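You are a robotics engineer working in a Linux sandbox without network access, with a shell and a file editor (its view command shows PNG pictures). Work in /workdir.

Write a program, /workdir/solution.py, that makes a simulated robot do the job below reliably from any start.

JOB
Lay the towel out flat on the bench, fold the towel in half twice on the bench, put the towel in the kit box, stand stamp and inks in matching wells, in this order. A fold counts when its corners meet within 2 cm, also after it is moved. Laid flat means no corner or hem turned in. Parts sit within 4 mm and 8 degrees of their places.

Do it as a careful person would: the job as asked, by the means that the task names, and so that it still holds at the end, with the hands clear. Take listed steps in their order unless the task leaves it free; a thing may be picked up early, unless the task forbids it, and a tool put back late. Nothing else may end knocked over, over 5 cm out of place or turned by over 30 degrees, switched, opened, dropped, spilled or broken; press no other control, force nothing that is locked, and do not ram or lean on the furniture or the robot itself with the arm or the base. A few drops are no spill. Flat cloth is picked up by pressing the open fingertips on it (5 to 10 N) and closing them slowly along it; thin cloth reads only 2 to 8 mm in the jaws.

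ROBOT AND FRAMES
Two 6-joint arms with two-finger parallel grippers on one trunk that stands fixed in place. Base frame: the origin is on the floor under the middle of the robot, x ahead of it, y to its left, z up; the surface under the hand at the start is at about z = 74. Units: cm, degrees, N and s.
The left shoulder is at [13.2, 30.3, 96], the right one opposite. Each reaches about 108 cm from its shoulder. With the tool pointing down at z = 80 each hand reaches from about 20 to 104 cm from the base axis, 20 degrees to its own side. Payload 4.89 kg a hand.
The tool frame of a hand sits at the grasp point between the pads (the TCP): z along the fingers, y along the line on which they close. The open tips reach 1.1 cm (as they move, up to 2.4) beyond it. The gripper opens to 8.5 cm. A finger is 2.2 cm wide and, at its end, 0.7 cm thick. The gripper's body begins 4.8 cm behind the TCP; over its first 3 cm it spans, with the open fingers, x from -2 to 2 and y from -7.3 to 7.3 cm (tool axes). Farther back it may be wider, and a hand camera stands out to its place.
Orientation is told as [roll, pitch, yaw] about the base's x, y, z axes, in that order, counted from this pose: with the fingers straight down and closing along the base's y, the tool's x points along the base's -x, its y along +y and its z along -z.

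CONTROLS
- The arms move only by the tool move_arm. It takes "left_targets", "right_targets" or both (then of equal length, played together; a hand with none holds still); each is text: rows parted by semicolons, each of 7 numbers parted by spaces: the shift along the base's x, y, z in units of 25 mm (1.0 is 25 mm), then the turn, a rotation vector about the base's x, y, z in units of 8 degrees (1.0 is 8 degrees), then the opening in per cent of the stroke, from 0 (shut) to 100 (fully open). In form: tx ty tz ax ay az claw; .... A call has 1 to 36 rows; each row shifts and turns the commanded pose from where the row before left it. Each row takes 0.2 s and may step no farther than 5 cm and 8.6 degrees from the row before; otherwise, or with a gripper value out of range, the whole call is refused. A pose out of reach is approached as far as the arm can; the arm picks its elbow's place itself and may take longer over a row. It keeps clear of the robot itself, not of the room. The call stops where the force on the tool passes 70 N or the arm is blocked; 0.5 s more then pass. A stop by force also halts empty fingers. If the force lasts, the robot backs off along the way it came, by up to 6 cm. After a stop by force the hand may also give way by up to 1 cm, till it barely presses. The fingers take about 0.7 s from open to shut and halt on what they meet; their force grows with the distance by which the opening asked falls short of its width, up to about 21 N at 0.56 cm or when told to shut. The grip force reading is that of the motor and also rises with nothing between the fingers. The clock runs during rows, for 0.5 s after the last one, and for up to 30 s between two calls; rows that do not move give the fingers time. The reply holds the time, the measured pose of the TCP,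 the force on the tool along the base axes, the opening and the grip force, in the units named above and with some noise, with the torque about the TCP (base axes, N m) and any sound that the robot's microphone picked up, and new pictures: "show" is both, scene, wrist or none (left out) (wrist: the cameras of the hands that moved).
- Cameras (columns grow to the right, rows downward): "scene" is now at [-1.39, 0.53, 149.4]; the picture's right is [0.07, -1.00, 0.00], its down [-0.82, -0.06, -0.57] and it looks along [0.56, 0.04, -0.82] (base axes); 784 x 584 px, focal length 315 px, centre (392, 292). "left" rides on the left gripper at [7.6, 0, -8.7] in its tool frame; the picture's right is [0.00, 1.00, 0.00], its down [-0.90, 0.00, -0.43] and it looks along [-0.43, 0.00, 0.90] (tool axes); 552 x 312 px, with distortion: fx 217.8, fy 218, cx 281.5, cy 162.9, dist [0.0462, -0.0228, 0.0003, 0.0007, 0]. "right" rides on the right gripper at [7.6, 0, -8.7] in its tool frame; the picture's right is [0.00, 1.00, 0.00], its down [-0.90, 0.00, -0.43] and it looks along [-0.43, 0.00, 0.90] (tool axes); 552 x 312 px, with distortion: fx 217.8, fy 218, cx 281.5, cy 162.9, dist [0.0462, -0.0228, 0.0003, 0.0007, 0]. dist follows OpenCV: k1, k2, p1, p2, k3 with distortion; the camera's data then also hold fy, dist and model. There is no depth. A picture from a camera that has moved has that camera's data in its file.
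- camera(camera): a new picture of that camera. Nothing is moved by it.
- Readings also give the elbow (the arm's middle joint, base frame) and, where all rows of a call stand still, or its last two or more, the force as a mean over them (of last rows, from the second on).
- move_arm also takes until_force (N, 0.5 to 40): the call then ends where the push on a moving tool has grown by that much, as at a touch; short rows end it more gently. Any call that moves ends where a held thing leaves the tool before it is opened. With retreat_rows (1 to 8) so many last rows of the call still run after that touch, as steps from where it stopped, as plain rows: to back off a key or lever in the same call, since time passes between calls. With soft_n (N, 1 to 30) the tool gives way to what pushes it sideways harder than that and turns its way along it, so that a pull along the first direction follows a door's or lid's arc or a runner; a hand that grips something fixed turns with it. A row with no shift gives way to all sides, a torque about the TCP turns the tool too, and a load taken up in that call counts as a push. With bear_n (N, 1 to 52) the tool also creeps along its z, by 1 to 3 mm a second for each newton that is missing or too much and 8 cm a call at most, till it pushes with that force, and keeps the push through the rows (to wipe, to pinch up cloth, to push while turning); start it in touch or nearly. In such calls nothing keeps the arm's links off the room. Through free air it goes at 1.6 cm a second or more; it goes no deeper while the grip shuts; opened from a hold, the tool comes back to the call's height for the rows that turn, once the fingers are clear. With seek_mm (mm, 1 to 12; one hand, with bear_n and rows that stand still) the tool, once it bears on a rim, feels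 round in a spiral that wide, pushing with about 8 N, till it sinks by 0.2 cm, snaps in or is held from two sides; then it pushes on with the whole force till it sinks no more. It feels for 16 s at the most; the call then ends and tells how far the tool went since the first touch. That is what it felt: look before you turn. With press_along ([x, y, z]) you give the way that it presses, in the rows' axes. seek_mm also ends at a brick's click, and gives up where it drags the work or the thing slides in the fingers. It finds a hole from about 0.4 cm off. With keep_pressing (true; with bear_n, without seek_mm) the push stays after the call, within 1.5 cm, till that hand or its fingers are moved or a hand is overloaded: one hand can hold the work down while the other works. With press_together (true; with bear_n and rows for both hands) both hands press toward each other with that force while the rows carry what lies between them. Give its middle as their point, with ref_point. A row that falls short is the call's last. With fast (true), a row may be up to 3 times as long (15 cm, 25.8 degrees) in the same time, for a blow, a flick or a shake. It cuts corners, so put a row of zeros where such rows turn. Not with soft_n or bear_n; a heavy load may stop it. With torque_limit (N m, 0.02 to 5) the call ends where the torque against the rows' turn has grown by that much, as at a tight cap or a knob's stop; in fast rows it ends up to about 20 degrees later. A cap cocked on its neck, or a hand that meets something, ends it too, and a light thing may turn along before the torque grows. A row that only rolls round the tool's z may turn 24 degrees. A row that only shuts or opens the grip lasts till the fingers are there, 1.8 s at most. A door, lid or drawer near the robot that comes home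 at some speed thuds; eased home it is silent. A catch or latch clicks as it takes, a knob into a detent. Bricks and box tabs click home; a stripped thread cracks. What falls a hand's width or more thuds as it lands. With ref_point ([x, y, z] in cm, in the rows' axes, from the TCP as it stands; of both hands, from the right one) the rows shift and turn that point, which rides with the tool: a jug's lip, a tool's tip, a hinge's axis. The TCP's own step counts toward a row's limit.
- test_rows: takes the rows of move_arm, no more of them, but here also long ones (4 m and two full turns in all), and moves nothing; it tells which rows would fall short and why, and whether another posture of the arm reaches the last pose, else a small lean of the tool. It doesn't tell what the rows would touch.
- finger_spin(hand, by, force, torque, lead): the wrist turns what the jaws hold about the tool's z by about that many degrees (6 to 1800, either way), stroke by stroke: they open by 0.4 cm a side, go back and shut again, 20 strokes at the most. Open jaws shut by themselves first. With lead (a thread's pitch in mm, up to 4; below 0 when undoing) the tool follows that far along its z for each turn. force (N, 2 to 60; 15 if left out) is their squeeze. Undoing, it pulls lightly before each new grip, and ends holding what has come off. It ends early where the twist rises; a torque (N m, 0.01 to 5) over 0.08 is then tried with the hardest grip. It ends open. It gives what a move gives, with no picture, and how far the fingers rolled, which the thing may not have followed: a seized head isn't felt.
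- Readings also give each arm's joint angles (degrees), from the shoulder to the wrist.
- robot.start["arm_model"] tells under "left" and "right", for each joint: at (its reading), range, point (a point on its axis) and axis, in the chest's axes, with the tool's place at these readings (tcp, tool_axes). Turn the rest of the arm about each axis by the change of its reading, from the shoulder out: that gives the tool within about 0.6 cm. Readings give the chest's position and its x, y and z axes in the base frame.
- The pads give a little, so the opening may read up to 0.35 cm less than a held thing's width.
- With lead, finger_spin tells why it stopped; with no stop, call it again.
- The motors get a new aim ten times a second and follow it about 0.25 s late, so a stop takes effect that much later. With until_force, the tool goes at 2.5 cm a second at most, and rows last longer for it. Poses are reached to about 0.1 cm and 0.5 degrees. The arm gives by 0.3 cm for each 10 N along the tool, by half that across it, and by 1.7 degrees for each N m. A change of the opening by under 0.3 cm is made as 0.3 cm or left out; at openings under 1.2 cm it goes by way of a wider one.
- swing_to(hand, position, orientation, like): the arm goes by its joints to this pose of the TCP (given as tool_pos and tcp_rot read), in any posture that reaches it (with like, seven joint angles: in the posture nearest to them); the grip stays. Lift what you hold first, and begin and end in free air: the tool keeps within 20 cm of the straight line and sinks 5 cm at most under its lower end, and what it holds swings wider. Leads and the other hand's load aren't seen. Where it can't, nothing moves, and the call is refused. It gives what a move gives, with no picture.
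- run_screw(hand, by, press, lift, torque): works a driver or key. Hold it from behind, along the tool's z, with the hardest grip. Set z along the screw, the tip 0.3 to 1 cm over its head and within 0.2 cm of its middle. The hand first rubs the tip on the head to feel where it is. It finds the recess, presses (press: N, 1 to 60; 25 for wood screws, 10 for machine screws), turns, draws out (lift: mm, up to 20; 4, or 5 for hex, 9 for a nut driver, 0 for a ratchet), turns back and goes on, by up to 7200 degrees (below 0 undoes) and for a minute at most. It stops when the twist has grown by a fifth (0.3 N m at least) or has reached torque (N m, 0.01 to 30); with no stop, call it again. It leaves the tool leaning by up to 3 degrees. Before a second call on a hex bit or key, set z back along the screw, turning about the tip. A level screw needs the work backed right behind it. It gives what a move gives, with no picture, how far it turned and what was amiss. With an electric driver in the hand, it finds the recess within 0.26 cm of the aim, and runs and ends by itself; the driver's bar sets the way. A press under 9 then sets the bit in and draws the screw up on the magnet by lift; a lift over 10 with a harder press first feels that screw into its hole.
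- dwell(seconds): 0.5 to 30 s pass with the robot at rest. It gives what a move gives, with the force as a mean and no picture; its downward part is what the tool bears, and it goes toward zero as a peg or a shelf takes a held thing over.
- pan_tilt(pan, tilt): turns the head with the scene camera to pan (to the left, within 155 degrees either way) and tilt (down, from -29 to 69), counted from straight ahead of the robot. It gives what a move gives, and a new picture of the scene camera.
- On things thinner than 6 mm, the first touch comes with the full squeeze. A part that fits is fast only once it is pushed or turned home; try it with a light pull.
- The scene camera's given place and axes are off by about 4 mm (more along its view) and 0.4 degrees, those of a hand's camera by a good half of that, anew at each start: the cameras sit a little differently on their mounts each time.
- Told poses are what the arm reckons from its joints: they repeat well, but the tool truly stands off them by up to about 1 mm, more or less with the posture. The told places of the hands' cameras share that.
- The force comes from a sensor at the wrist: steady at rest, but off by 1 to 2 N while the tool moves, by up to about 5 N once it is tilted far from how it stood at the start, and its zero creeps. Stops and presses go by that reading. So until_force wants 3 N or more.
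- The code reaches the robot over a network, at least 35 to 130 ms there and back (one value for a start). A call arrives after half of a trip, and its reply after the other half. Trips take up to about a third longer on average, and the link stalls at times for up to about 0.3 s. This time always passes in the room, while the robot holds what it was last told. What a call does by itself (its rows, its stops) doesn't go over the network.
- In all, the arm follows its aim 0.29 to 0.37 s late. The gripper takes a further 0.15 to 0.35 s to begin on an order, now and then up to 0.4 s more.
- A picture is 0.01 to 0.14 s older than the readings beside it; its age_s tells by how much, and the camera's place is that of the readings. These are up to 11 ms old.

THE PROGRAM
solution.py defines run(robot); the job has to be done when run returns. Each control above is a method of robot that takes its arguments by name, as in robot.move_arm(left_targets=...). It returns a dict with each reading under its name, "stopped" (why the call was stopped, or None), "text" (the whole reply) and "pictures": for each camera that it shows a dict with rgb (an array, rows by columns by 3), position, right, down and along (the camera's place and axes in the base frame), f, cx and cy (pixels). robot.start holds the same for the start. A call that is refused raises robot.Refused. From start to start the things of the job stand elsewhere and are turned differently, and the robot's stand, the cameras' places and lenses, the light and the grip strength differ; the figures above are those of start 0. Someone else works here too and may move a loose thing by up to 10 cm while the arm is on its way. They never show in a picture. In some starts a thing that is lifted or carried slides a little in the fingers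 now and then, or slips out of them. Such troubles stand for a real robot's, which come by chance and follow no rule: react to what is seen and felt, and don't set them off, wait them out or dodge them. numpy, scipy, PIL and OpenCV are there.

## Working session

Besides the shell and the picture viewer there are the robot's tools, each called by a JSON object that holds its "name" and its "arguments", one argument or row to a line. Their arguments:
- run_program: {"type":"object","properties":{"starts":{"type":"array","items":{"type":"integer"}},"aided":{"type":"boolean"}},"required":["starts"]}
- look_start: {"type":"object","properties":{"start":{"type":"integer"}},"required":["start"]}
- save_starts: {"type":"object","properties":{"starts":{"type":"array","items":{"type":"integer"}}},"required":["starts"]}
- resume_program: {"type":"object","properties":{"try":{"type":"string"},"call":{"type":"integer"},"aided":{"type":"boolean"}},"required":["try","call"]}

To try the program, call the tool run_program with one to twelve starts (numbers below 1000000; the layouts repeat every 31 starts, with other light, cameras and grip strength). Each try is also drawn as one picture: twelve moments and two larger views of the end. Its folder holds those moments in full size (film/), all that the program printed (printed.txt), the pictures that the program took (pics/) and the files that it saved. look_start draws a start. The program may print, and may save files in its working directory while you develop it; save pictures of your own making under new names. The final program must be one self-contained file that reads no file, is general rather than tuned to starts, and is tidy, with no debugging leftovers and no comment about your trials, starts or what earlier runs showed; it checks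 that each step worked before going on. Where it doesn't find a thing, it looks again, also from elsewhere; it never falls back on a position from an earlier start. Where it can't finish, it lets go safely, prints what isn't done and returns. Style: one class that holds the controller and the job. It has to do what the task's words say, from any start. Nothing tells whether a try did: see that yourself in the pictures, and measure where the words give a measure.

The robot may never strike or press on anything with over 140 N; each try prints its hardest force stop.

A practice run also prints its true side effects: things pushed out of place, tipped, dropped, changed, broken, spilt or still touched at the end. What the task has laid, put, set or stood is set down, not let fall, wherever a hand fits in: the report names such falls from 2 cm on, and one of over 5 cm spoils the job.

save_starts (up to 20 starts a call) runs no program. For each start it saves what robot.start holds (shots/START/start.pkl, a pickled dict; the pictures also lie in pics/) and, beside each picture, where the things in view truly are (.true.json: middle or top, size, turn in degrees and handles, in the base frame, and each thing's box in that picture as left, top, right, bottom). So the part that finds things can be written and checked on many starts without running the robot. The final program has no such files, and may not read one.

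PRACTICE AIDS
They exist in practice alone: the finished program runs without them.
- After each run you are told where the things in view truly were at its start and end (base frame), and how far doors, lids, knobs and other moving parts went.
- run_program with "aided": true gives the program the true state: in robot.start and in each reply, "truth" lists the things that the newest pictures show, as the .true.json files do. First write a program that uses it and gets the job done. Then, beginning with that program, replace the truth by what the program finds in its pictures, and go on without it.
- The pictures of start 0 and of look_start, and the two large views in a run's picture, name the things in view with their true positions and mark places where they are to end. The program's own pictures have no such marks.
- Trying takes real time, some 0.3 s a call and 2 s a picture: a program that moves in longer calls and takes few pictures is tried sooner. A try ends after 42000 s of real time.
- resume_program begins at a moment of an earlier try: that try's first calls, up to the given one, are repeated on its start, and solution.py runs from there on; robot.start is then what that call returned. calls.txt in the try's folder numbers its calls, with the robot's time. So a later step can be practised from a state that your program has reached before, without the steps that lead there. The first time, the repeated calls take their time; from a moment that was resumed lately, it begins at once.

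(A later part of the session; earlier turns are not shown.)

{"name": "run_program", "arguments": {
  "starts": [125,156,187,218,151,182,213,244,133,164,131,137],
  "aided": true
}}

```text
start 125: the program ran to its end; ended at 248 s after 108 calls; force stops 0; side effects: none; picture: runs/134_start125/film.png
truly, at the start (base frame, cm): towel middle [75.6, 25.4, 76.8], its own corners [[71.7, 38.5, 74.1], [82.8, 27.7, 74.1], [62.9, 14.8, 74.1], [74.1, 34.4, 78.4]], 15% lying open; bench top [82.3, -29.5, 74.0], turned -90.0 degrees; kit box top [58.8, -21.2, 74.5], turned -90.0 degrees; dot stamp middle [59.9, -47.3, 77.6], turned -177.0 degrees; red ink pot middle [66.5, -47.0, 76.9], turned -87.0 degrees; yellow ink pot middle [53.4, -47.7, 76.9], turned -87.0 degrees; green ink pot middle [46.8, -48.0, 76.9], turned -87.0 degrees; blue ink pot middle [73.1, -46.6, 76.9], turned -87.0 degrees; ink tray middle [59.9, -47.3, 74.5], turned -87.0 degrees; kit box middle [58.8, -24.5, 75.8], turned -90.0 degrees
truly, at the end (base frame, cm): towel middle [67.6, 19.7, 74.1], its own corners [[84.2, 42.1, 75.4], [84.1, -3.2, 74.9], [50.4, -3.7, 74.4], [50.3, 42.5, 74.8]], 98% lying open; kit box top [58.8, -21.2, 74.5], turned -90.0 degrees; dot stamp middle [59.9, -47.3, 77.6], turned -177.0 degrees; red ink pot middle [66.5, -47.0, 76.9], turned -87.0 degrees; yellow ink pot middle [53.4, -47.7, 76.9], turned -87.0 degrees; green ink pot middle [46.8, -48.0, 76.9], turned -87.0 degrees; blue ink pot middle [73.1, -46.6, 76.9], turned -87.0 degrees; kit box middle [58.8, -24.5, 75.8], turned -90.0 degrees

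start 156: the program ran to its end; ended at 345 s after 147 calls; force stops 0; side effects: none; picture: runs/134_start156/film.png
truly, at the start (base frame, cm): towel middle [75.6, 25.4, 76.8], its own corners [[71.7, 38.5, 74.1], [82.8, 27.7, 74.1], [62.9, 14.8, 74.1], [74.1, 34.4, 78.4]], 15% lying open; bench top [82.3, -29.5, 74.0], turned -90.0 degrees; kit box top [58.8, -21.2, 74.5], turned -90.0 degrees; dot stamp middle [59.9, -47.3, 77.6], turned -177.0 degrees; red ink pot middle [66.5, -47.0, 76.9], turned -87.0 degrees; yellow ink pot middle [53.4, -47.7, 76.9], turned -87.0 degrees; green ink pot middle [46.8, -48.0, 76.9], turned -87.0 degrees; blue ink pot middle [73.1, -46.6, 76.9], turned -87.0 degrees; kit box middle [58.8, -24.5, 75.8], turned -90.0 degrees; ink tray middle [59.9, -47.3, 74.5], turned -87.0 degrees
truly, at the end (base frame, cm): towel middle [58.2, -20.4, 74.9], its own corners [[46.6, -28.5, 74.9], [47.1, -28.3, 74.8], [47.2, -29.0, 74.6], [49.0, -29.4, 74.6]], 26% lying open; bench top [82.3, -29.5, 74.0], turned -90.0 degrees; kit box top [58.8, -21.2, 74.5], turned -90.0 degrees; dot stamp middle [59.9, -47.3, 77.6], turned -177.0 degrees; red ink pot middle [66.5, -47.0, 76.9], turned -87.0 degrees; yellow ink pot middle [53.4, -47.7, 76.9], turned -87.0 degrees; green ink pot middle [46.8, -48.0, 76.9], turned -87.0 degrees; blue ink pot middle [73.1, -46.6, 76.9], turned -87.0 degrees; kit box middle [58.8, -24.5, 75.8], turned -90.0 degrees; ink tray middle [59.9, -47.3, 74.5], turned -87.0 degrees

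start 187: the program ran to its end; ended at 448 s after 192 calls; force stops 0; side effects: none; picture: runs/134_start187/film.png
truly, at the start (base frame, cm): towel middle [75.6, 25.4, 76.8], its own corners [[71.7, 38.5, 74.1], [82.8, 27.7, 74.1], [62.9, 14.8, 74.1], [74.1, 34.4, 78.4]], 15% lying open; bench top [82.3, -29.5, 74.0], turned -90.0 degrees; kit box top [58.8, -21.2, 74.5], turned -90.0 degrees; dot stamp middle [59.9, -47.3, 77.6], turned -177.0 degrees; red ink pot middle [66.5, -47.0, 76.9], turned -87.0 degrees; yellow ink pot middle [53.4, -47.7, 76.9], turned -87.0 degrees; green ink pot middle [46.8, -48.0, 76.9], turned -87.0 degrees; blue ink pot middle [73.1, -46.6, 76.9], turned -87.0 degrees; kit box middle [58.8, -24.5, 75.8], turned -90.0 degrees; ink tray middle [59.9, -47.3, 74.5], turned -87.0 degrees
truly, at the end (base frame, cm): towel middle [59.2, -22.5, 74.9], its own corners [[47.8, -14.4, 74.6], [47.7, -14.9, 75.0], [46.4, -16.2, 74.6], [48.0, -14.6, 74.8]], 26% lying open; bench top [82.3, -29.5, 74.0], turned -90.0 degrees; kit box top [58.8, -21.2, 74.5], turned -90.0 degrees; dot stamp middle [59.9, -47.3, 77.6], turned -177.0 degrees; red ink pot middle [66.5, -47.0, 76.9], turned -87.0 degrees; yellow ink pot middle [53.4, -47.7, 76.9], turned -87.0 degrees; green ink pot middle [46.8, -48.0, 76.9], turned -87.0 degrees; blue ink pot middle [73.1, -46.6, 76.9], turned -87.0 degrees; kit box middle [58.8, -24.5, 75.8], turned -90.0 degrees; ink tray middle [59.9, -47.3, 74.5], turned -87.0 degrees

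start 218: the program ran to its end; ended at 243 s after 98 calls; force stops 0; side effects: none; picture: runs/134_start218/film.png
truly, at the start (base frame, cm): towel middle [75.6, 25.4, 76.8], its own corners [[71.7, 38.5, 74.1], [82.8, 27.7, 74.1], [62.9, 14.8, 74.1], [74.1, 34.4, 78.4]], 15% lying open; bench top [82.3, -29.5, 74.0], turned -90.0 degrees; kit box top [58.8, -21.2, 74.5], turned -90.0 degrees; dot stamp middle [59.9, -47.3, 77.6], turned -177.0 degrees; red ink pot middle [66.5, -47.0, 76.9], turned -87.0 degrees; yellow ink pot middle [53.4, -47.7, 76.9], turned -87.0 degrees; green ink pot middle [46.8, -48.0, 76.9], turned -87.0 degrees; blue ink pot middle [73.1, -46.6, 76.9], turned -87.0 degrees; ink tray middle [59.9, -47.3, 74.5], turned -87.0 degrees; kit box middle [58.8, -24.5, 75.8], turned -90.0 degrees
truly, at the end (base frame, cm): towel middle [77.3, 18.3, 74.1], its own corners [[60.0, 41.9, 74.1], [60.1, -4.7, 74.1], [94.6, -5.6, 74.1], [94.5, 41.9, 74.7]], 100% lying open; bench top [82.3, -29.5, 74.0], turned -90.0 degrees; kit box top [58.8, -21.2, 74.5], turned -90.0 degrees; kit box middle [58.8, -24.5, 75.8], turned -90.0 degrees

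start 151: the program ran to its end; ended at 251 s after 124 calls; force stops 0; side effects: none; picture: runs/134_start151/film.png
truly, at the start (base frame, cm): towel middle [68.1, 37.6, 76.2], its own corners [[67.6, 50.8, 74.1], [73.5, 36.9, 74.1], [51.5, 34.9, 74.1], [74.1, 46.7, 74.1]], 20% lying open; bench top [82.3, -19.5, 74.0], turned -90.0 degrees; kit box top [58.8, -11.2, 74.5], turned -90.0 degrees; dot stamp middle [61.0, -39.8, 77.6], turned -78.0 degrees; red ink pot middle [67.8, -39.9, 76.9], turned 178.0 degrees; yellow ink pot middle [53.5, -39.3, 76.9], turned -89.0 degrees; green ink pot middle [46.9, -39.4, 76.9], turned -89.0 degrees; blue ink pot middle [73.7, -39.8, 76.9], turned 107.0 degrees; kit box middle [58.8, -14.5, 75.8], turned -90.0 degrees; ink tray middle [60.1, -39.1, 74.5], turned -89.0 degrees
truly, at the end (base frame, cm): towel middle [65.3, 31.7, 74.1], its own corners [[47.0, 54.0, 75.4], [49.8, 7.3, 74.1], [83.9, 9.2, 75.1], [80.8, 55.5, 75.0]], 98% lying open; bench top [82.3, -19.5, 74.0], turned -90.0 degrees; kit box top [58.8, -11.2, 74.5], turned -90.0 degrees; red ink pot middle [67.8, -39.9, 76.9], turned 178.0 degrees; blue ink pot middle [73.7, -39.8, 76.9], turned 107.0 degrees; kit box middle [58.8, -14.5, 75.8], turned -90.0 degrees

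start 182: the program ran to its end; ended at 490 s after 174 calls; force stops 0; side effects: towel is still touched; picture: runs/134_start182/film.png
truly, at the start (base frame, cm): towel middle [68.1, 37.6, 76.2], its own corners [[67.6, 50.8, 74.1], [73.5, 36.9, 74.1], [51.5, 34.9, 74.1], [74.1, 46.7, 74.1]], 20% lying open; bench top [82.3, -19.5, 74.0], turned -90.0 degrees; kit box top [58.8, -11.2, 74.5], turned -90.0 degrees; dot stamp middle [61.0, -39.8, 77.6], turned -78.0 degrees; red ink pot middle [67.8, -39.9, 76.9], turned 178.0 degrees; yellow ink pot middle [53.5, -39.3, 76.9], turned -89.0 degrees; green ink pot middle [46.9, -39.4, 76.9], turned -89.0 degrees; blue ink pot middle [73.7, -39.8, 76.9], turned 107.0 degrees; kit box middle [58.8, -14.5, 75.8], turned -90.0 degrees; ink tray middle [60.1, -39.1, 74.5], turned -89.0 degrees
truly, at the end (base frame, cm): towel middle [51.2, 32.8, 75.5], its own corners [[41.7, 48.6, 74.3], [41.2, 17.7, 74.6], [41.6, 16.4, 74.1], [41.8, 48.5, 74.1]], 38% lying open; bench top [82.3, -19.5, 74.0], turned -90.0 degrees; dot stamp middle [61.0, -39.8, 77.6], turned -78.0 degrees; red ink pot middle [67.8, -39.9, 76.9], turned 178.0 degrees; yellow ink pot middle [53.5, -39.3, 76.9], turned -89.0 degrees; green ink pot middle [46.9, -39.4, 76.9], turned -89.0 degrees; blue ink pot middle [73.7, -39.8, 76.9], turned 107.0 degrees

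start 213: the program ran to its end; ended at 254 s after 111 calls; force stops 0; side effects: none; picture: runs/134_start213/film.png
truly, at the start (base frame, cm): towel middle [68.1, 37.6, 76.2], its own corners [[67.6, 50.8, 74.1], [73.5, 36.9, 74.1], [51.5, 34.9, 74.1], [74.1, 46.7, 74.1]], 20% lying open; bench top [82.3, -19.5, 74.0], turned -90.0 degrees; kit box top [58.8, -11.2, 74.5], turned -90.0 degrees; dot stamp middle [61.0, -39.8, 77.6], turned -78.0 degrees; red ink pot middle [67.8, -39.8, 76.9], turned 178.0 degrees; yellow ink pot middle [53.5, -39.3, 76.9], turned -89.0 degrees; green ink pot middle [46.9, -39.4, 76.9], turned -89.0 degrees; blue ink pot middle [73.7, -39.8, 76.9], turned 107.0 degrees; ink tray middle [60.1, -39.0, 74.5], turned -89.0 degrees; kit box middle [58.8, -14.5, 75.8], turned -90.0 degrees
truly, at the end (base frame, cm): towel middle [66.7, 29.8, 74.1], its own corners [[83.6, 53.7, 74.1], [83.0, 6.8, 75.1], [49.6, 6.2, 74.1], [49.1, 52.5, 74.1]], 99% lying open; bench top [82.3, -19.5, 74.0], turned -90.0 degrees; kit box top [58.8, -11.2, 74.5], turned -90.0 degrees; kit box middle [58.8, -14.5, 75.8], turned -90.0 degrees

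start 244: the program ran to its end; ended at 235 s after 107 calls; force stops 0; side effects: none; picture: runs/134_start244/film.png
truly, at the start (base frame, cm): towel middle [68.1, 37.6, 76.2], its own corners [[67.6, 50.8, 74.1], [73.5, 36.9, 74.1], [51.5, 34.9, 74.1], [74.1, 46.7, 74.1]], 20% lying open; bench top [82.3, -19.5, 74.0], turned -90.0 degrees; kit box top [58.8, -11.2, 74.5], turned -90.0 degrees; dot stamp middle [61.0, -39.8, 77.6], turned -78.0 degrees; red ink pot middle [67.8, -39.8, 76.9], turned 178.0 degrees; yellow ink pot middle [53.5, -39.3, 76.9], turned -89.0 degrees; green ink pot middle [46.9, -39.4, 76.9], turned -89.0 degrees; blue ink pot middle [73.7, -39.8, 76.9], turned 107.0 degrees; ink tray middle [60.1, -39.0, 74.5], turned -89.0 degrees; kit box middle [58.8, -14.5, 75.8], turned -90.0 degrees
truly, at the end (base frame, cm): towel middle [66.3, 30.8, 74.1], its own corners [[48.9, 54.1, 74.1], [49.5, 7.4, 74.9], [83.8, 7.1, 74.4], [83.4, 54.1, 74.6]], 98% lying open; bench top [82.3, -19.5, 74.0], turned -90.0 degrees; kit box top [58.8, -11.2, 74.5], turned -90.0 degrees; kit box middle [58.8, -14.5, 75.8], turned -90.0 degrees

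start 133: the program ran to its end; ended at 252 s after 120 calls; force stops 0; side effects: none; picture: runs/134_start133/film.png
truly, at the start (base frame, cm): towel middle [85.5, 32.2, 76.3], its own corners [[83.5, 45.6, 74.1], [91.1, 31.8, 74.1], [71.7, 26.9, 74.1], [89.0, 45.1, 74.7]], 20% lying open; bench top [92.3, -29.5, 74.0], turned -90.0 degrees; kit box top [68.8, -21.2, 74.5], turned -90.0 degrees; dot stamp middle [72.2, -46.4, 77.6], turned -174.0 degrees; red ink pot middle [78.7, -45.6, 76.9], turned -84.0 degrees; yellow ink pot middle [65.6, -47.1, 76.9], turned -84.0 degrees; green ink pot middle [59.1, -47.8, 76.9], turned -84.0 degrees; blue ink pot middle [85.3, -44.9, 76.9], turned -84.0 degrees; ink tray middle [72.2, -46.4, 74.5], turned -84.0 degrees; kit box middle [68.8, -24.5, 75.8], turned -90.0 degrees
truly, at the end (base frame, cm): towel middle [71.5, 24.6, 74.3], its own corners [[93.4, 6.9, 74.4], [79.0, 51.7, 74.0], [67.2, 43.6, 74.1], [60.3, -2.2, 74.6]], 81% lying open; bench top [92.3, -29.5, 74.0], turned -90.0 degrees; yellow ink pot middle [65.6, -47.1, 76.9], turned -84.0 degrees; green ink pot middle [59.1, -47.8, 76.9], turned -84.0 degrees; kit box middle [68.8, -24.5, 75.8], turned -90.0 degrees

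start 164: the program ran to its end; ended at 232 s after 110 calls; force stops 0; side effects: none; picture: runs/134_start164/film.png
truly, at the start (base frame, cm): towel middle [85.5, 32.2, 76.3], its own corners [[83.5, 45.6, 74.1], [91.1, 31.8, 74.1], [71.7, 26.9, 74.1], [89.0, 45.1, 74.7]], 20% lying open; bench top [92.3, -29.5, 74.0], turned -90.0 degrees; kit box top [68.8, -21.2, 74.5], turned -90.0 degrees; dot stamp middle [72.2, -46.4, 77.6], turned -174.0 degrees; red ink pot middle [78.7, -45.6, 76.9], turned -84.0 degrees; yellow ink pot middle [65.6, -47.1, 76.9], turned -84.0 degrees; green ink pot middle [59.1, -47.8, 76.9], turned -84.0 degrees; blue ink pot middle [85.3, -44.9, 76.9], turned -84.0 degrees; ink tray middle [72.2, -46.4, 74.5], turned -84.0 degrees; kit box middle [68.8, -24.5, 75.8], turned -90.0 degrees
truly, at the end (base frame, cm): towel middle [76.6, 20.3, 74.1], its own corners [[59.7, -3.8, 74.3], [59.0, 43.3, 74.9], [93.3, 44.4, 74.4], [94.1, -3.1, 74.1]], 100% lying open; bench top [92.3, -29.5, 74.0], turned -90.0 degrees; yellow ink pot middle [65.6, -47.1, 76.9], turned -84.0 degrees; green ink pot middle [59.1, -47.8, 76.9], turned -84.0 degrees

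start 131: the program ran to its end; ended at 286 s after 116 calls; force stops 0; side effects: none; picture: runs/134_start131/film.png
truly, at the start (base frame, cm): towel middle [60.6, 33.3, 76.6], its own corners [[58.7, 46.6, 74.1], [66.7, 32.7, 74.1], [50.8, 26.0, 74.1], [65.0, 42.6, 76.1]], 16% lying open; bench top [77.3, -24.5, 74.0], turned -90.0 degrees; kit box top [53.8, -16.2, 74.5], turned -90.0 degrees; dot stamp middle [56.8, -43.5, 77.6], turned -176.0 degrees; red ink pot middle [63.4, -43.1, 76.9], turned -86.0 degrees; yellow ink pot middle [50.2, -44.0, 76.9], turned -86.0 degrees; green ink pot middle [43.7, -44.5, 76.9], turned -86.0 degrees; blue ink pot middle [70.0, -42.6, 76.9], turned -86.0 degrees; ink tray middle [56.8, -43.5, 74.5], turned -86.0 degrees; kit box middle [53.8, -19.5, 75.8], turned -90.0 degrees
truly, at the end (base frame, cm): towel middle [63.2, 25.2, 74.2], its own corners [[49.8, 2.1, 74.4], [55.4, 45.8, 75.4], [75.4, 51.2, 74.1], [82.8, 4.7, 74.1]], 87% lying open; bench top [77.3, -24.5, 74.0], turned -90.0 degrees; kit box top [53.8, -16.2, 74.5], turned -90.0 degrees; kit box middle [53.8, -19.5, 75.8], turned -90.0 degrees

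start 137: the program ran to its end; ended at 280 s after 124 calls; force stops 0; side effects: none; picture: runs/134_start137/film.png
truly, at the start (base frame, cm): towel middle [46.3, 68.1, 76.6], its own corners [[41.5, 80.6, 74.1], [52.7, 69.6, 74.1], [33.1, 57.8, 74.1], [46.9, 77.6, 78.0]], 17% lying open; bench top [62.3, 10.5, 74.0], turned -90.0 degrees; kit box top [38.8, 18.8, 74.5], turned -90.0 degrees; dot stamp middle [41.3, -6.8, 77.6], turned 175.0 degrees; red ink pot middle [47.9, -7.4, 76.9], turned -95.0 degrees; yellow ink pot middle [34.5, -5.0, 76.9], turned -176.0 degrees; green ink pot middle [28.2, -5.7, 76.9], turned -95.0 degrees; blue ink pot middle [54.5, -7.9, 76.9], turned -95.0 degrees; kit box middle [38.8, 15.5, 75.8], turned -90.0 degrees; ink tray middle [41.3, -6.8, 74.5], turned -95.0 degrees
truly, at the end (base frame, cm): towel middle [74.5, 26.0, 74.7], its own corners [[70.6, 52.7, 74.1], [84.9, 25.9, 74.8], [72.5, -3.9, 74.8], [74.1, 37.9, 74.3]], 43% lying open; bench top [62.3, 10.5, 74.0], turned -90.0 degrees; kit box top [38.8, 18.8, 74.5], turned -90.0 degrees; dot stamp middle [41.3, -6.8, 77.6], turned 175.0 degrees; red ink pot middle [47.9, -7.4, 76.9], turned -95.0 degrees; yellow ink pot middle [34.5, -5.0, 76.9], turned -176.0 degrees; green ink pot middle [28.2, -5.7, 76.9], turned -95.0 degrees; blue ink pot middle [54.5, -7.9, 76.9], turned -95.0 degrees; yellow t-shirt middle [57.0, -47.5, 76.2], its own corners (two of the hem, then the upper outer ends) [[52.0, -49.8, 74.3], [57.4, -46.9, 74.2], [60.3, -53.7, 74.1], [52.6, -36.0, 74.1]], the middle of its top edge [61.5, -44.0, 74.2], 22% lying open; ink tray middle [41.3, -6.8, 74.5], turned -95.0 degrees; kit box middle [38.8, 15.5, 75.8],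 turned -90.0 degrees
```

```bash
cd /workdir; for d in runs/134_*; do echo "== $d"; grep -h ">> K f1.see\|>> K f2\|>> K bx.see\|>> VAR\|>> SKEW\|>> FLAT\|>> ERR\|EXC\|Error\|>> span" $d/log.txt | cut -c4-150 | sed 's/  */ /g' ; done
```

```text
== runs/134_start125
VAR 0
span 57.3
span 44.2
span 42.6
ERR late
== runs/134_start131
VAR 1
span 42.9
span 40.5
ERR late
== runs/134_start133
VAR 0
span 50.0
span 44.3
ERR late
== runs/134_start137
VAR 0
span 56.4
span 40.7
span 33.3
ERR late
== runs/134_start151
VAR 2
span 52.5
span 43.4
SKEW 114 seen -1.0 +0.3 true -1.4 -1.0 top 1.7 miss 0.4 1.4 0.1 0.0
ERR late
== runs/134_start156
VAR 0
span 43.2
SKEW 50 seen +0.8 -1.7 true +0.2 -2.5 top 1.1 miss 0.5 0.4 0.2 0.4
SKEW 59 seen +0.5 -0.5 true +0.1 -1.4 top 1.1 miss 0.3 0.6 0.3 0.3
SKEW 68 seen +0.2 -0.0 true -0.1 -0.9 top 1.0 miss 0.1 0.7 0.2 0.5
FLAT 68 127
K f1.see 85 [[0.5,-1.1,0.2],[-0.0,0.1,0.2]] | 1.2/1.2 | top 1.3 w 8.47 1.83
K f1.see 97 [[0.5,-1.1,0.2],[0.0,0.0,0.2]] | 1.2/1.2 | top 1.3 w 8.47 8.53
K f2.start 98 len -0.1 -0.1 0.1 -1.0 out -0.4 -0.4 0.4 -0.1 at 23.7 16.9 z 0.2 0.0 0.0 0.2 | 47.4/47.4 | top 1.3 w 8.47 8.53
K f2.pin 121 len -0.4 -0.2 0.2 -0.8 out 0.1 -0.0 0.0 -0.5 at 17.5 18.1 z 0.1 0.0 0.0 0.2 | 34.9/34.9 | top 5.4 w 0.43 0.41
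K f2.hang 123 len -1.8 -0.5 0.5 -2.0 out 1.5 0.1 -0.1 0.8 at 18.9 16.2 | 1.7/2.9 | top 25.3 w 0.43 0.41
K f2.see 128 len -1.4 -0.6 0.6 -1.6 out 0.9 -0.2 0.1 0.6 at 18.4 16.9 z 0.0 0.1 0.0 0.2 | 2.2/2.2 | top 3.3 w 8.53 4.99
K bx.see 147 len -0.3 -0.3 0.3 -2.1 out 0.6 -0.1 0.1 1.0 at 18.5 15.8 z 0.5 0.7 0.8 0.5 | 2.6/2.6 | top 3.0 w 8.53 5.05
== runs/134_start164
VAR 1
span 54.3
span 42.0
SKEW 89 seen +0.7 -0.9 true +0.4 -1.6 top 1.1 miss 0.9 0.3 0.4 0.6
SKEW 101 seen +0.9 -1.0 true +0.4 -1.5 top 1.0 miss 0.9 0.2 0.3 0.4
ERR late
== runs/134_start182
VAR 1
span 47.5
span 42.5
SKEW 99 seen -1.4 +0.4 true -0.1 -1.6 top 1.0 miss 0.6 0.2 0.0 0.8
SKEW 111 seen -1.5 +0.5 true +0.2 -1.7 top 1.0 miss 0.5 0.1 0.1 0.7
SKEW 120 seen +0.2 -0.1 true -0.1 -0.3 top 1.0 miss 0.7 0.0 0.2 0.4
FLAT 120 247
K f1.see 137 [[-0.1,0.2,0.4],[-0.0,0.1,0.2]] | 0.2/0.5 | top 0.6 w 8.52 1.85
K f1.see 149 [[-0.1,0.2,0.4],[-0.0,0.1,0.2]] | 0.2/0.5 | top 0.6 w 8.52 8.52
K f2.start 150 len 0.0 -0.1 0.1 -0.1 out 0.1 0.1 -0.1 -0.0 at 23.6 16.9 z 0.2 0.0 0.0 0.4 | 47.3/47.3 | top 0.6 w 8.52 8.52
K f2.pin 173 len -0.2 -0.2 0.2 -1.1 out 0.2 0.1 -0.1 0.3 at 16.3 19.0 z 0.2 0.0 0.0 0.4 | 32.6/32.6 | top 4.4 w 0.53 8.59
ERR 174 stopped in row 7 (right hand): the held thing left the tool; the commanded pose is now the measured 
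== runs/134_start187
VAR 0
span 51.2
span 46.5
SKEW 85 seen -1.3 +0.1 true +0.1 -2.2 top 1.1 miss 0.5 0.1 0.9 0.6
SKEW 95 seen -1.3 +0.1 true +0.1 -1.5 top 0.9 miss 0.5 0.1 0.3 0.5
SKEW 104 seen -0.5 +0.2 true +0.2 -0.7 top 0.9 miss 0.3 0.0 0.3 0.5
SKEW 113 seen +0.1 +0.2 true +0.2 -0.1 top 0.9 miss 0.3 0.2 0.3 0.5
FLAT 113 236
K f1.see 130 [[-0.1,0.3,0.4],[-0.2,0.5,0.2]] | 0.5/0.6 | top 0.8 w 8.47 1.81
K f1.see 142 [[-0.1,0.3,0.4],[-0.2,0.5,0.2]] | 0.5/0.6 | top 0.8 w 8.47 8.51
K f2.start 143 len 0.5 -0.0 0.0 -0.3 out 0.2 -0.0 0.0 0.1 at 23.6 16.8 z 0.2 0.0 0.0 0.4 | 47.8/47.8 | top 0.8 w 8.47 8.51
K f2.pin 166 len 0.3 -0.1 0.1 -0.2 out 0.2 -0.0 0.0 0.1 at 17.4 18.3 z 0.2 0.0 0.0 0.3 | 35.2/35.2 | top 5.4 w 0.44 0.36
K f2.hang 168 len -0.8 -0.8 0.8 -1.1 out 0.9 0.6 -0.6 0.5 at 18.4 17.4 | 3.5/3.5 | top 25.4 w 0.4 0.36
K f2.see 173 len -0.8 -0.8 0.8 -0.4 out 1.1 0.7 -0.6 0.4 at 17.9 17.5 z 0.0 0.2 0.0 0.5 | 2.4/2.4 | top 2.0 w 8.51 5.04
K bx.see 192 len -0.6 -0.8 0.8 -0.5 out 1.0 0.8 -0.8 0.5 at 18.2 14.5 z 0.5 0.7 0.5 0.9 | 2.3/2.3 | top 2.8 w 8.51 5.07
ERR 192 the towel hangs over the wall of the box
== runs/134_start213
VAR 2
span 44.3
span 42.6
span 42.3
ERR late
== runs/134_start218
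VAR 0
span 54.6
span 42.9
span 42.9
ERR late
== runs/134_start244
VAR 1
span 56.9
span 39.7
span 42.3
ERR late
```

```bash
cd /workdir; cat dev/save.py | cut -c1-200; grep -h "PLAN" runs/133_start120/log.txt runs/134_start187/log.txt runs/133_start95/log.txt runs/134_start156/log.txt runs/134_start182/log.txt| cut -c1-140; sed -n '/K f2.start/,$p' runs/134_start182/log.txt | cut -c1-200 | sed -n 9,24p; grep -n "camera" runs/134_start187/calls.txt | tail -12 | cut -c1-100
```

```text
# usage: save.py run:call ...  -> dev/saved.py
import sys,pickle,glob,zlib,base64,numpy as np
sys.path.insert(0,'dev'); from t5 import recs
out={}
for a in sys.argv[1:]:
    run,n=a.split(':'); n=int(n)
    st=[r for r in recs('runs/'+run) if r[0]==n][0][2]
    fs=sorted(glob.glob(f'runs/{run}/ctx*.pkl')); f=([f for f in fs if int(f[-7:-4])<=n] or fs[:1])[-1]
    c=pickle.load(open(f,'rb')); b=c['bench']; b.grid=None; b.inside=np.float16(np.round(b.inside*8)/8); b.clear=np.float16(np.round(b.clear*8)/8)
    out[a]=(st,c)
open('dev/saved.py','w').write('SAVED=%r\n'%base64.b64encode(zlib.compress(pickle.dumps(out),9)))
>> PLAN brink [66.5, 28.3, -0.1]>[59,32,0] c4.3 sense 1/0 span 42.5 drop 14.9 [-90,0,0,30] [-90,0,0,30]
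>> PLAN wall [51.7, 31.9, 90.0]>[59,22,90] c5.1 sense 1/1 span 12.8 drop 18.4 [-90,14,14,30] [-90,-14,-14,30]
>> PLAN wall [59.7, 20.7, 83.4]>[66,-11,0] c1.2 sense 1/1 span 13.1 drop 18.2 [-90,-7,-7,30] [90,7,7,10]
>> PLAN brink [65.9, 18.6, -1.0]>[59,19,0] c3.2 sense 1/0 span 43.1 drop 14.9 [-90,0,0,30] [-90,0,0,30]
>> PLAN brink [51.9, 19.0, 90.0]>[62,4,0] c1.7 sense 1/1 span 12.9 drop 18.4 [-90,-7,-7,30] [90,7,7,30]
>> PLAN wall [61.3, 3.4, -4.1]>[65,-21,0] c0.4 sense 1/1 span 13.2 drop 18.4 [-90,-7,-7,20] [90,0,0,20]
>> PLAN swing [83.8, -2.0, 3.4]>[70,-3,-177] c10.0 sense -1/0 span 42.5 drop 14.7 [-90,0,0,-30] [-90,0,0,-30]
>> PLAN wall [77.6, -2.4, -87.1]>[80,19,0] c5.4 sense 1/1 span 12.7 drop 18.2 [-90,0,0,30] [90,21,21,10]
>> PLAN brink [67.1, 19.7, -0.4]>[58,19,0] c3.5 sense 1/0 span 43.0 drop 14.9 [-90,0,0,30] [-90,0,0,30]
>> PLAN brink [51.4, 19.0, 89.4]>[62,4,0] c3.2 sense -1/-1 span 13.1 drop 18.3 [-90,14,14,-30] [-90,-14,-14,-30]
>> PLAN wall [61.0, 4.8, 5.7]>[65,-21,0] c0.5 sense 1/1 span 13.3 drop 18.7 [-90,-7,-7,10] [90,0,0,30]
>> PLAN brink [66.8, 29.7, -0.0]>[59,33,0] c4.3 sense 1/0 span 42.9 drop 15.0 [-90,0,0,30] [-90,0,0,30]
>> PLAN wall [51.8, 33.0, 89.9]>[59,22,90] c5.1 sense 1/1 span 12.9 drop 18.3 [-90,14,14,30] [-90,-14,-14,30]
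158 t360 r808 fold_across/lift_and_lay/pick_up  r[45.4,33.0,76.5,-0.3,14.1,0.0] F[-0.3,0.4,-0.3] w8.23 
159 t363 r818 lift_and_lay/pick_up/settle  r[45.4,33.0,73.3,0.2,14.0,0.1] F[0.3,0.2,1.0] w8.23 stopped in row 11 (right hand): the force on the tool changed by as much as was asked; the
160 t401 r1009 lift_and_lay/pick_up/stroke  r[46.4,33.3,70.5,0.3,14.1,0.8] F[-2.1,-1.4,22.1] w8.81 
161 t401 r1010 fold_across/lift_and_lay/pick_up right 
162 t403 r1021 lift_and_lay/pick_up/to_height  r[45.5,32.8,75.4,0.1,14.2,-0.3] F[0.3,0.3,-1.1] w3.55 stopped in row 8 (right hand): the held thing left the tool; the commanded pose is now the
163 t405 r1031 lift_and_lay/pick_up/to_height  r[45.4,33.0,77.2,-0.1,14.1,0.1] F[0.6,0.1,-1.1] w3.48 
164 t406 r1041 fold_across/lift_and_lay/pick_up  r[45.3,33.0,76.5,-0.1,14.1,0.1] F[0.8,1.0,-0.3] w7.01 
165 t409 r1058 lift_and_lay/pick_up/settle  r[45.3,33.0,73.7,0.0,13.7,-0.6] F[0.3,0.3,1.0] w7.01 stopped in row 10 (right hand): the force on the tool changed by as much as was asked; the
166 t452 r1230 lift_and_lay/pick_up/stroke  r[46.5,33.2,70.5,-0.3,14.0,0.2] F[-0.3,0.8,21.7] w8.81 
167 t452 r1231 fold_across/lift_and_lay/pick_up right 
168 t479 r1324 lift_and_lay/pick_up/stroke  r[46.4,33.2,70.6,-0.4,14.0,0.2] F[1.0,1.0,12.1] w8.59 
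169 t479 r1325 fold_across/lift_and_lay/pick_up right 
170 t480 r1330 lift_and_lay/pick_up/set_jaws  l[58.1,33.0,77.6,-0.2,-14.2,0.5] F[0.1,0.7,-1.1] w3.24 
171 t482 r1336 lift_and_lay/pick_up/to_height  l[58.3,32.9,74.4,-0.3,-14.2,-0.0] F[0.3,0.5,0.4] w3.24 
172 t488 r1364 lift_and_lay/pick_up/set_jaws  l[58.3,32.9,74.4,-0.3,-14.0,0.1] F[0.2,0.9,1.6] w0.53 
173 t488 r1365 fold_across/lift_and_lay/pick_up left 
142:142 319.9 s camera
143:143 325.8 s camera
149:149 340.4 s camera
154:154 352.6 s camera
160:160 366.4 s camera
162:162 370.2 s camera
166:166 375.0 s camera
173:173 397.9 s camera
175:175 400.9 s camera
176:176 403.3 s camera
189:189 442.1 s camera
192:192 448.3 s camera
```

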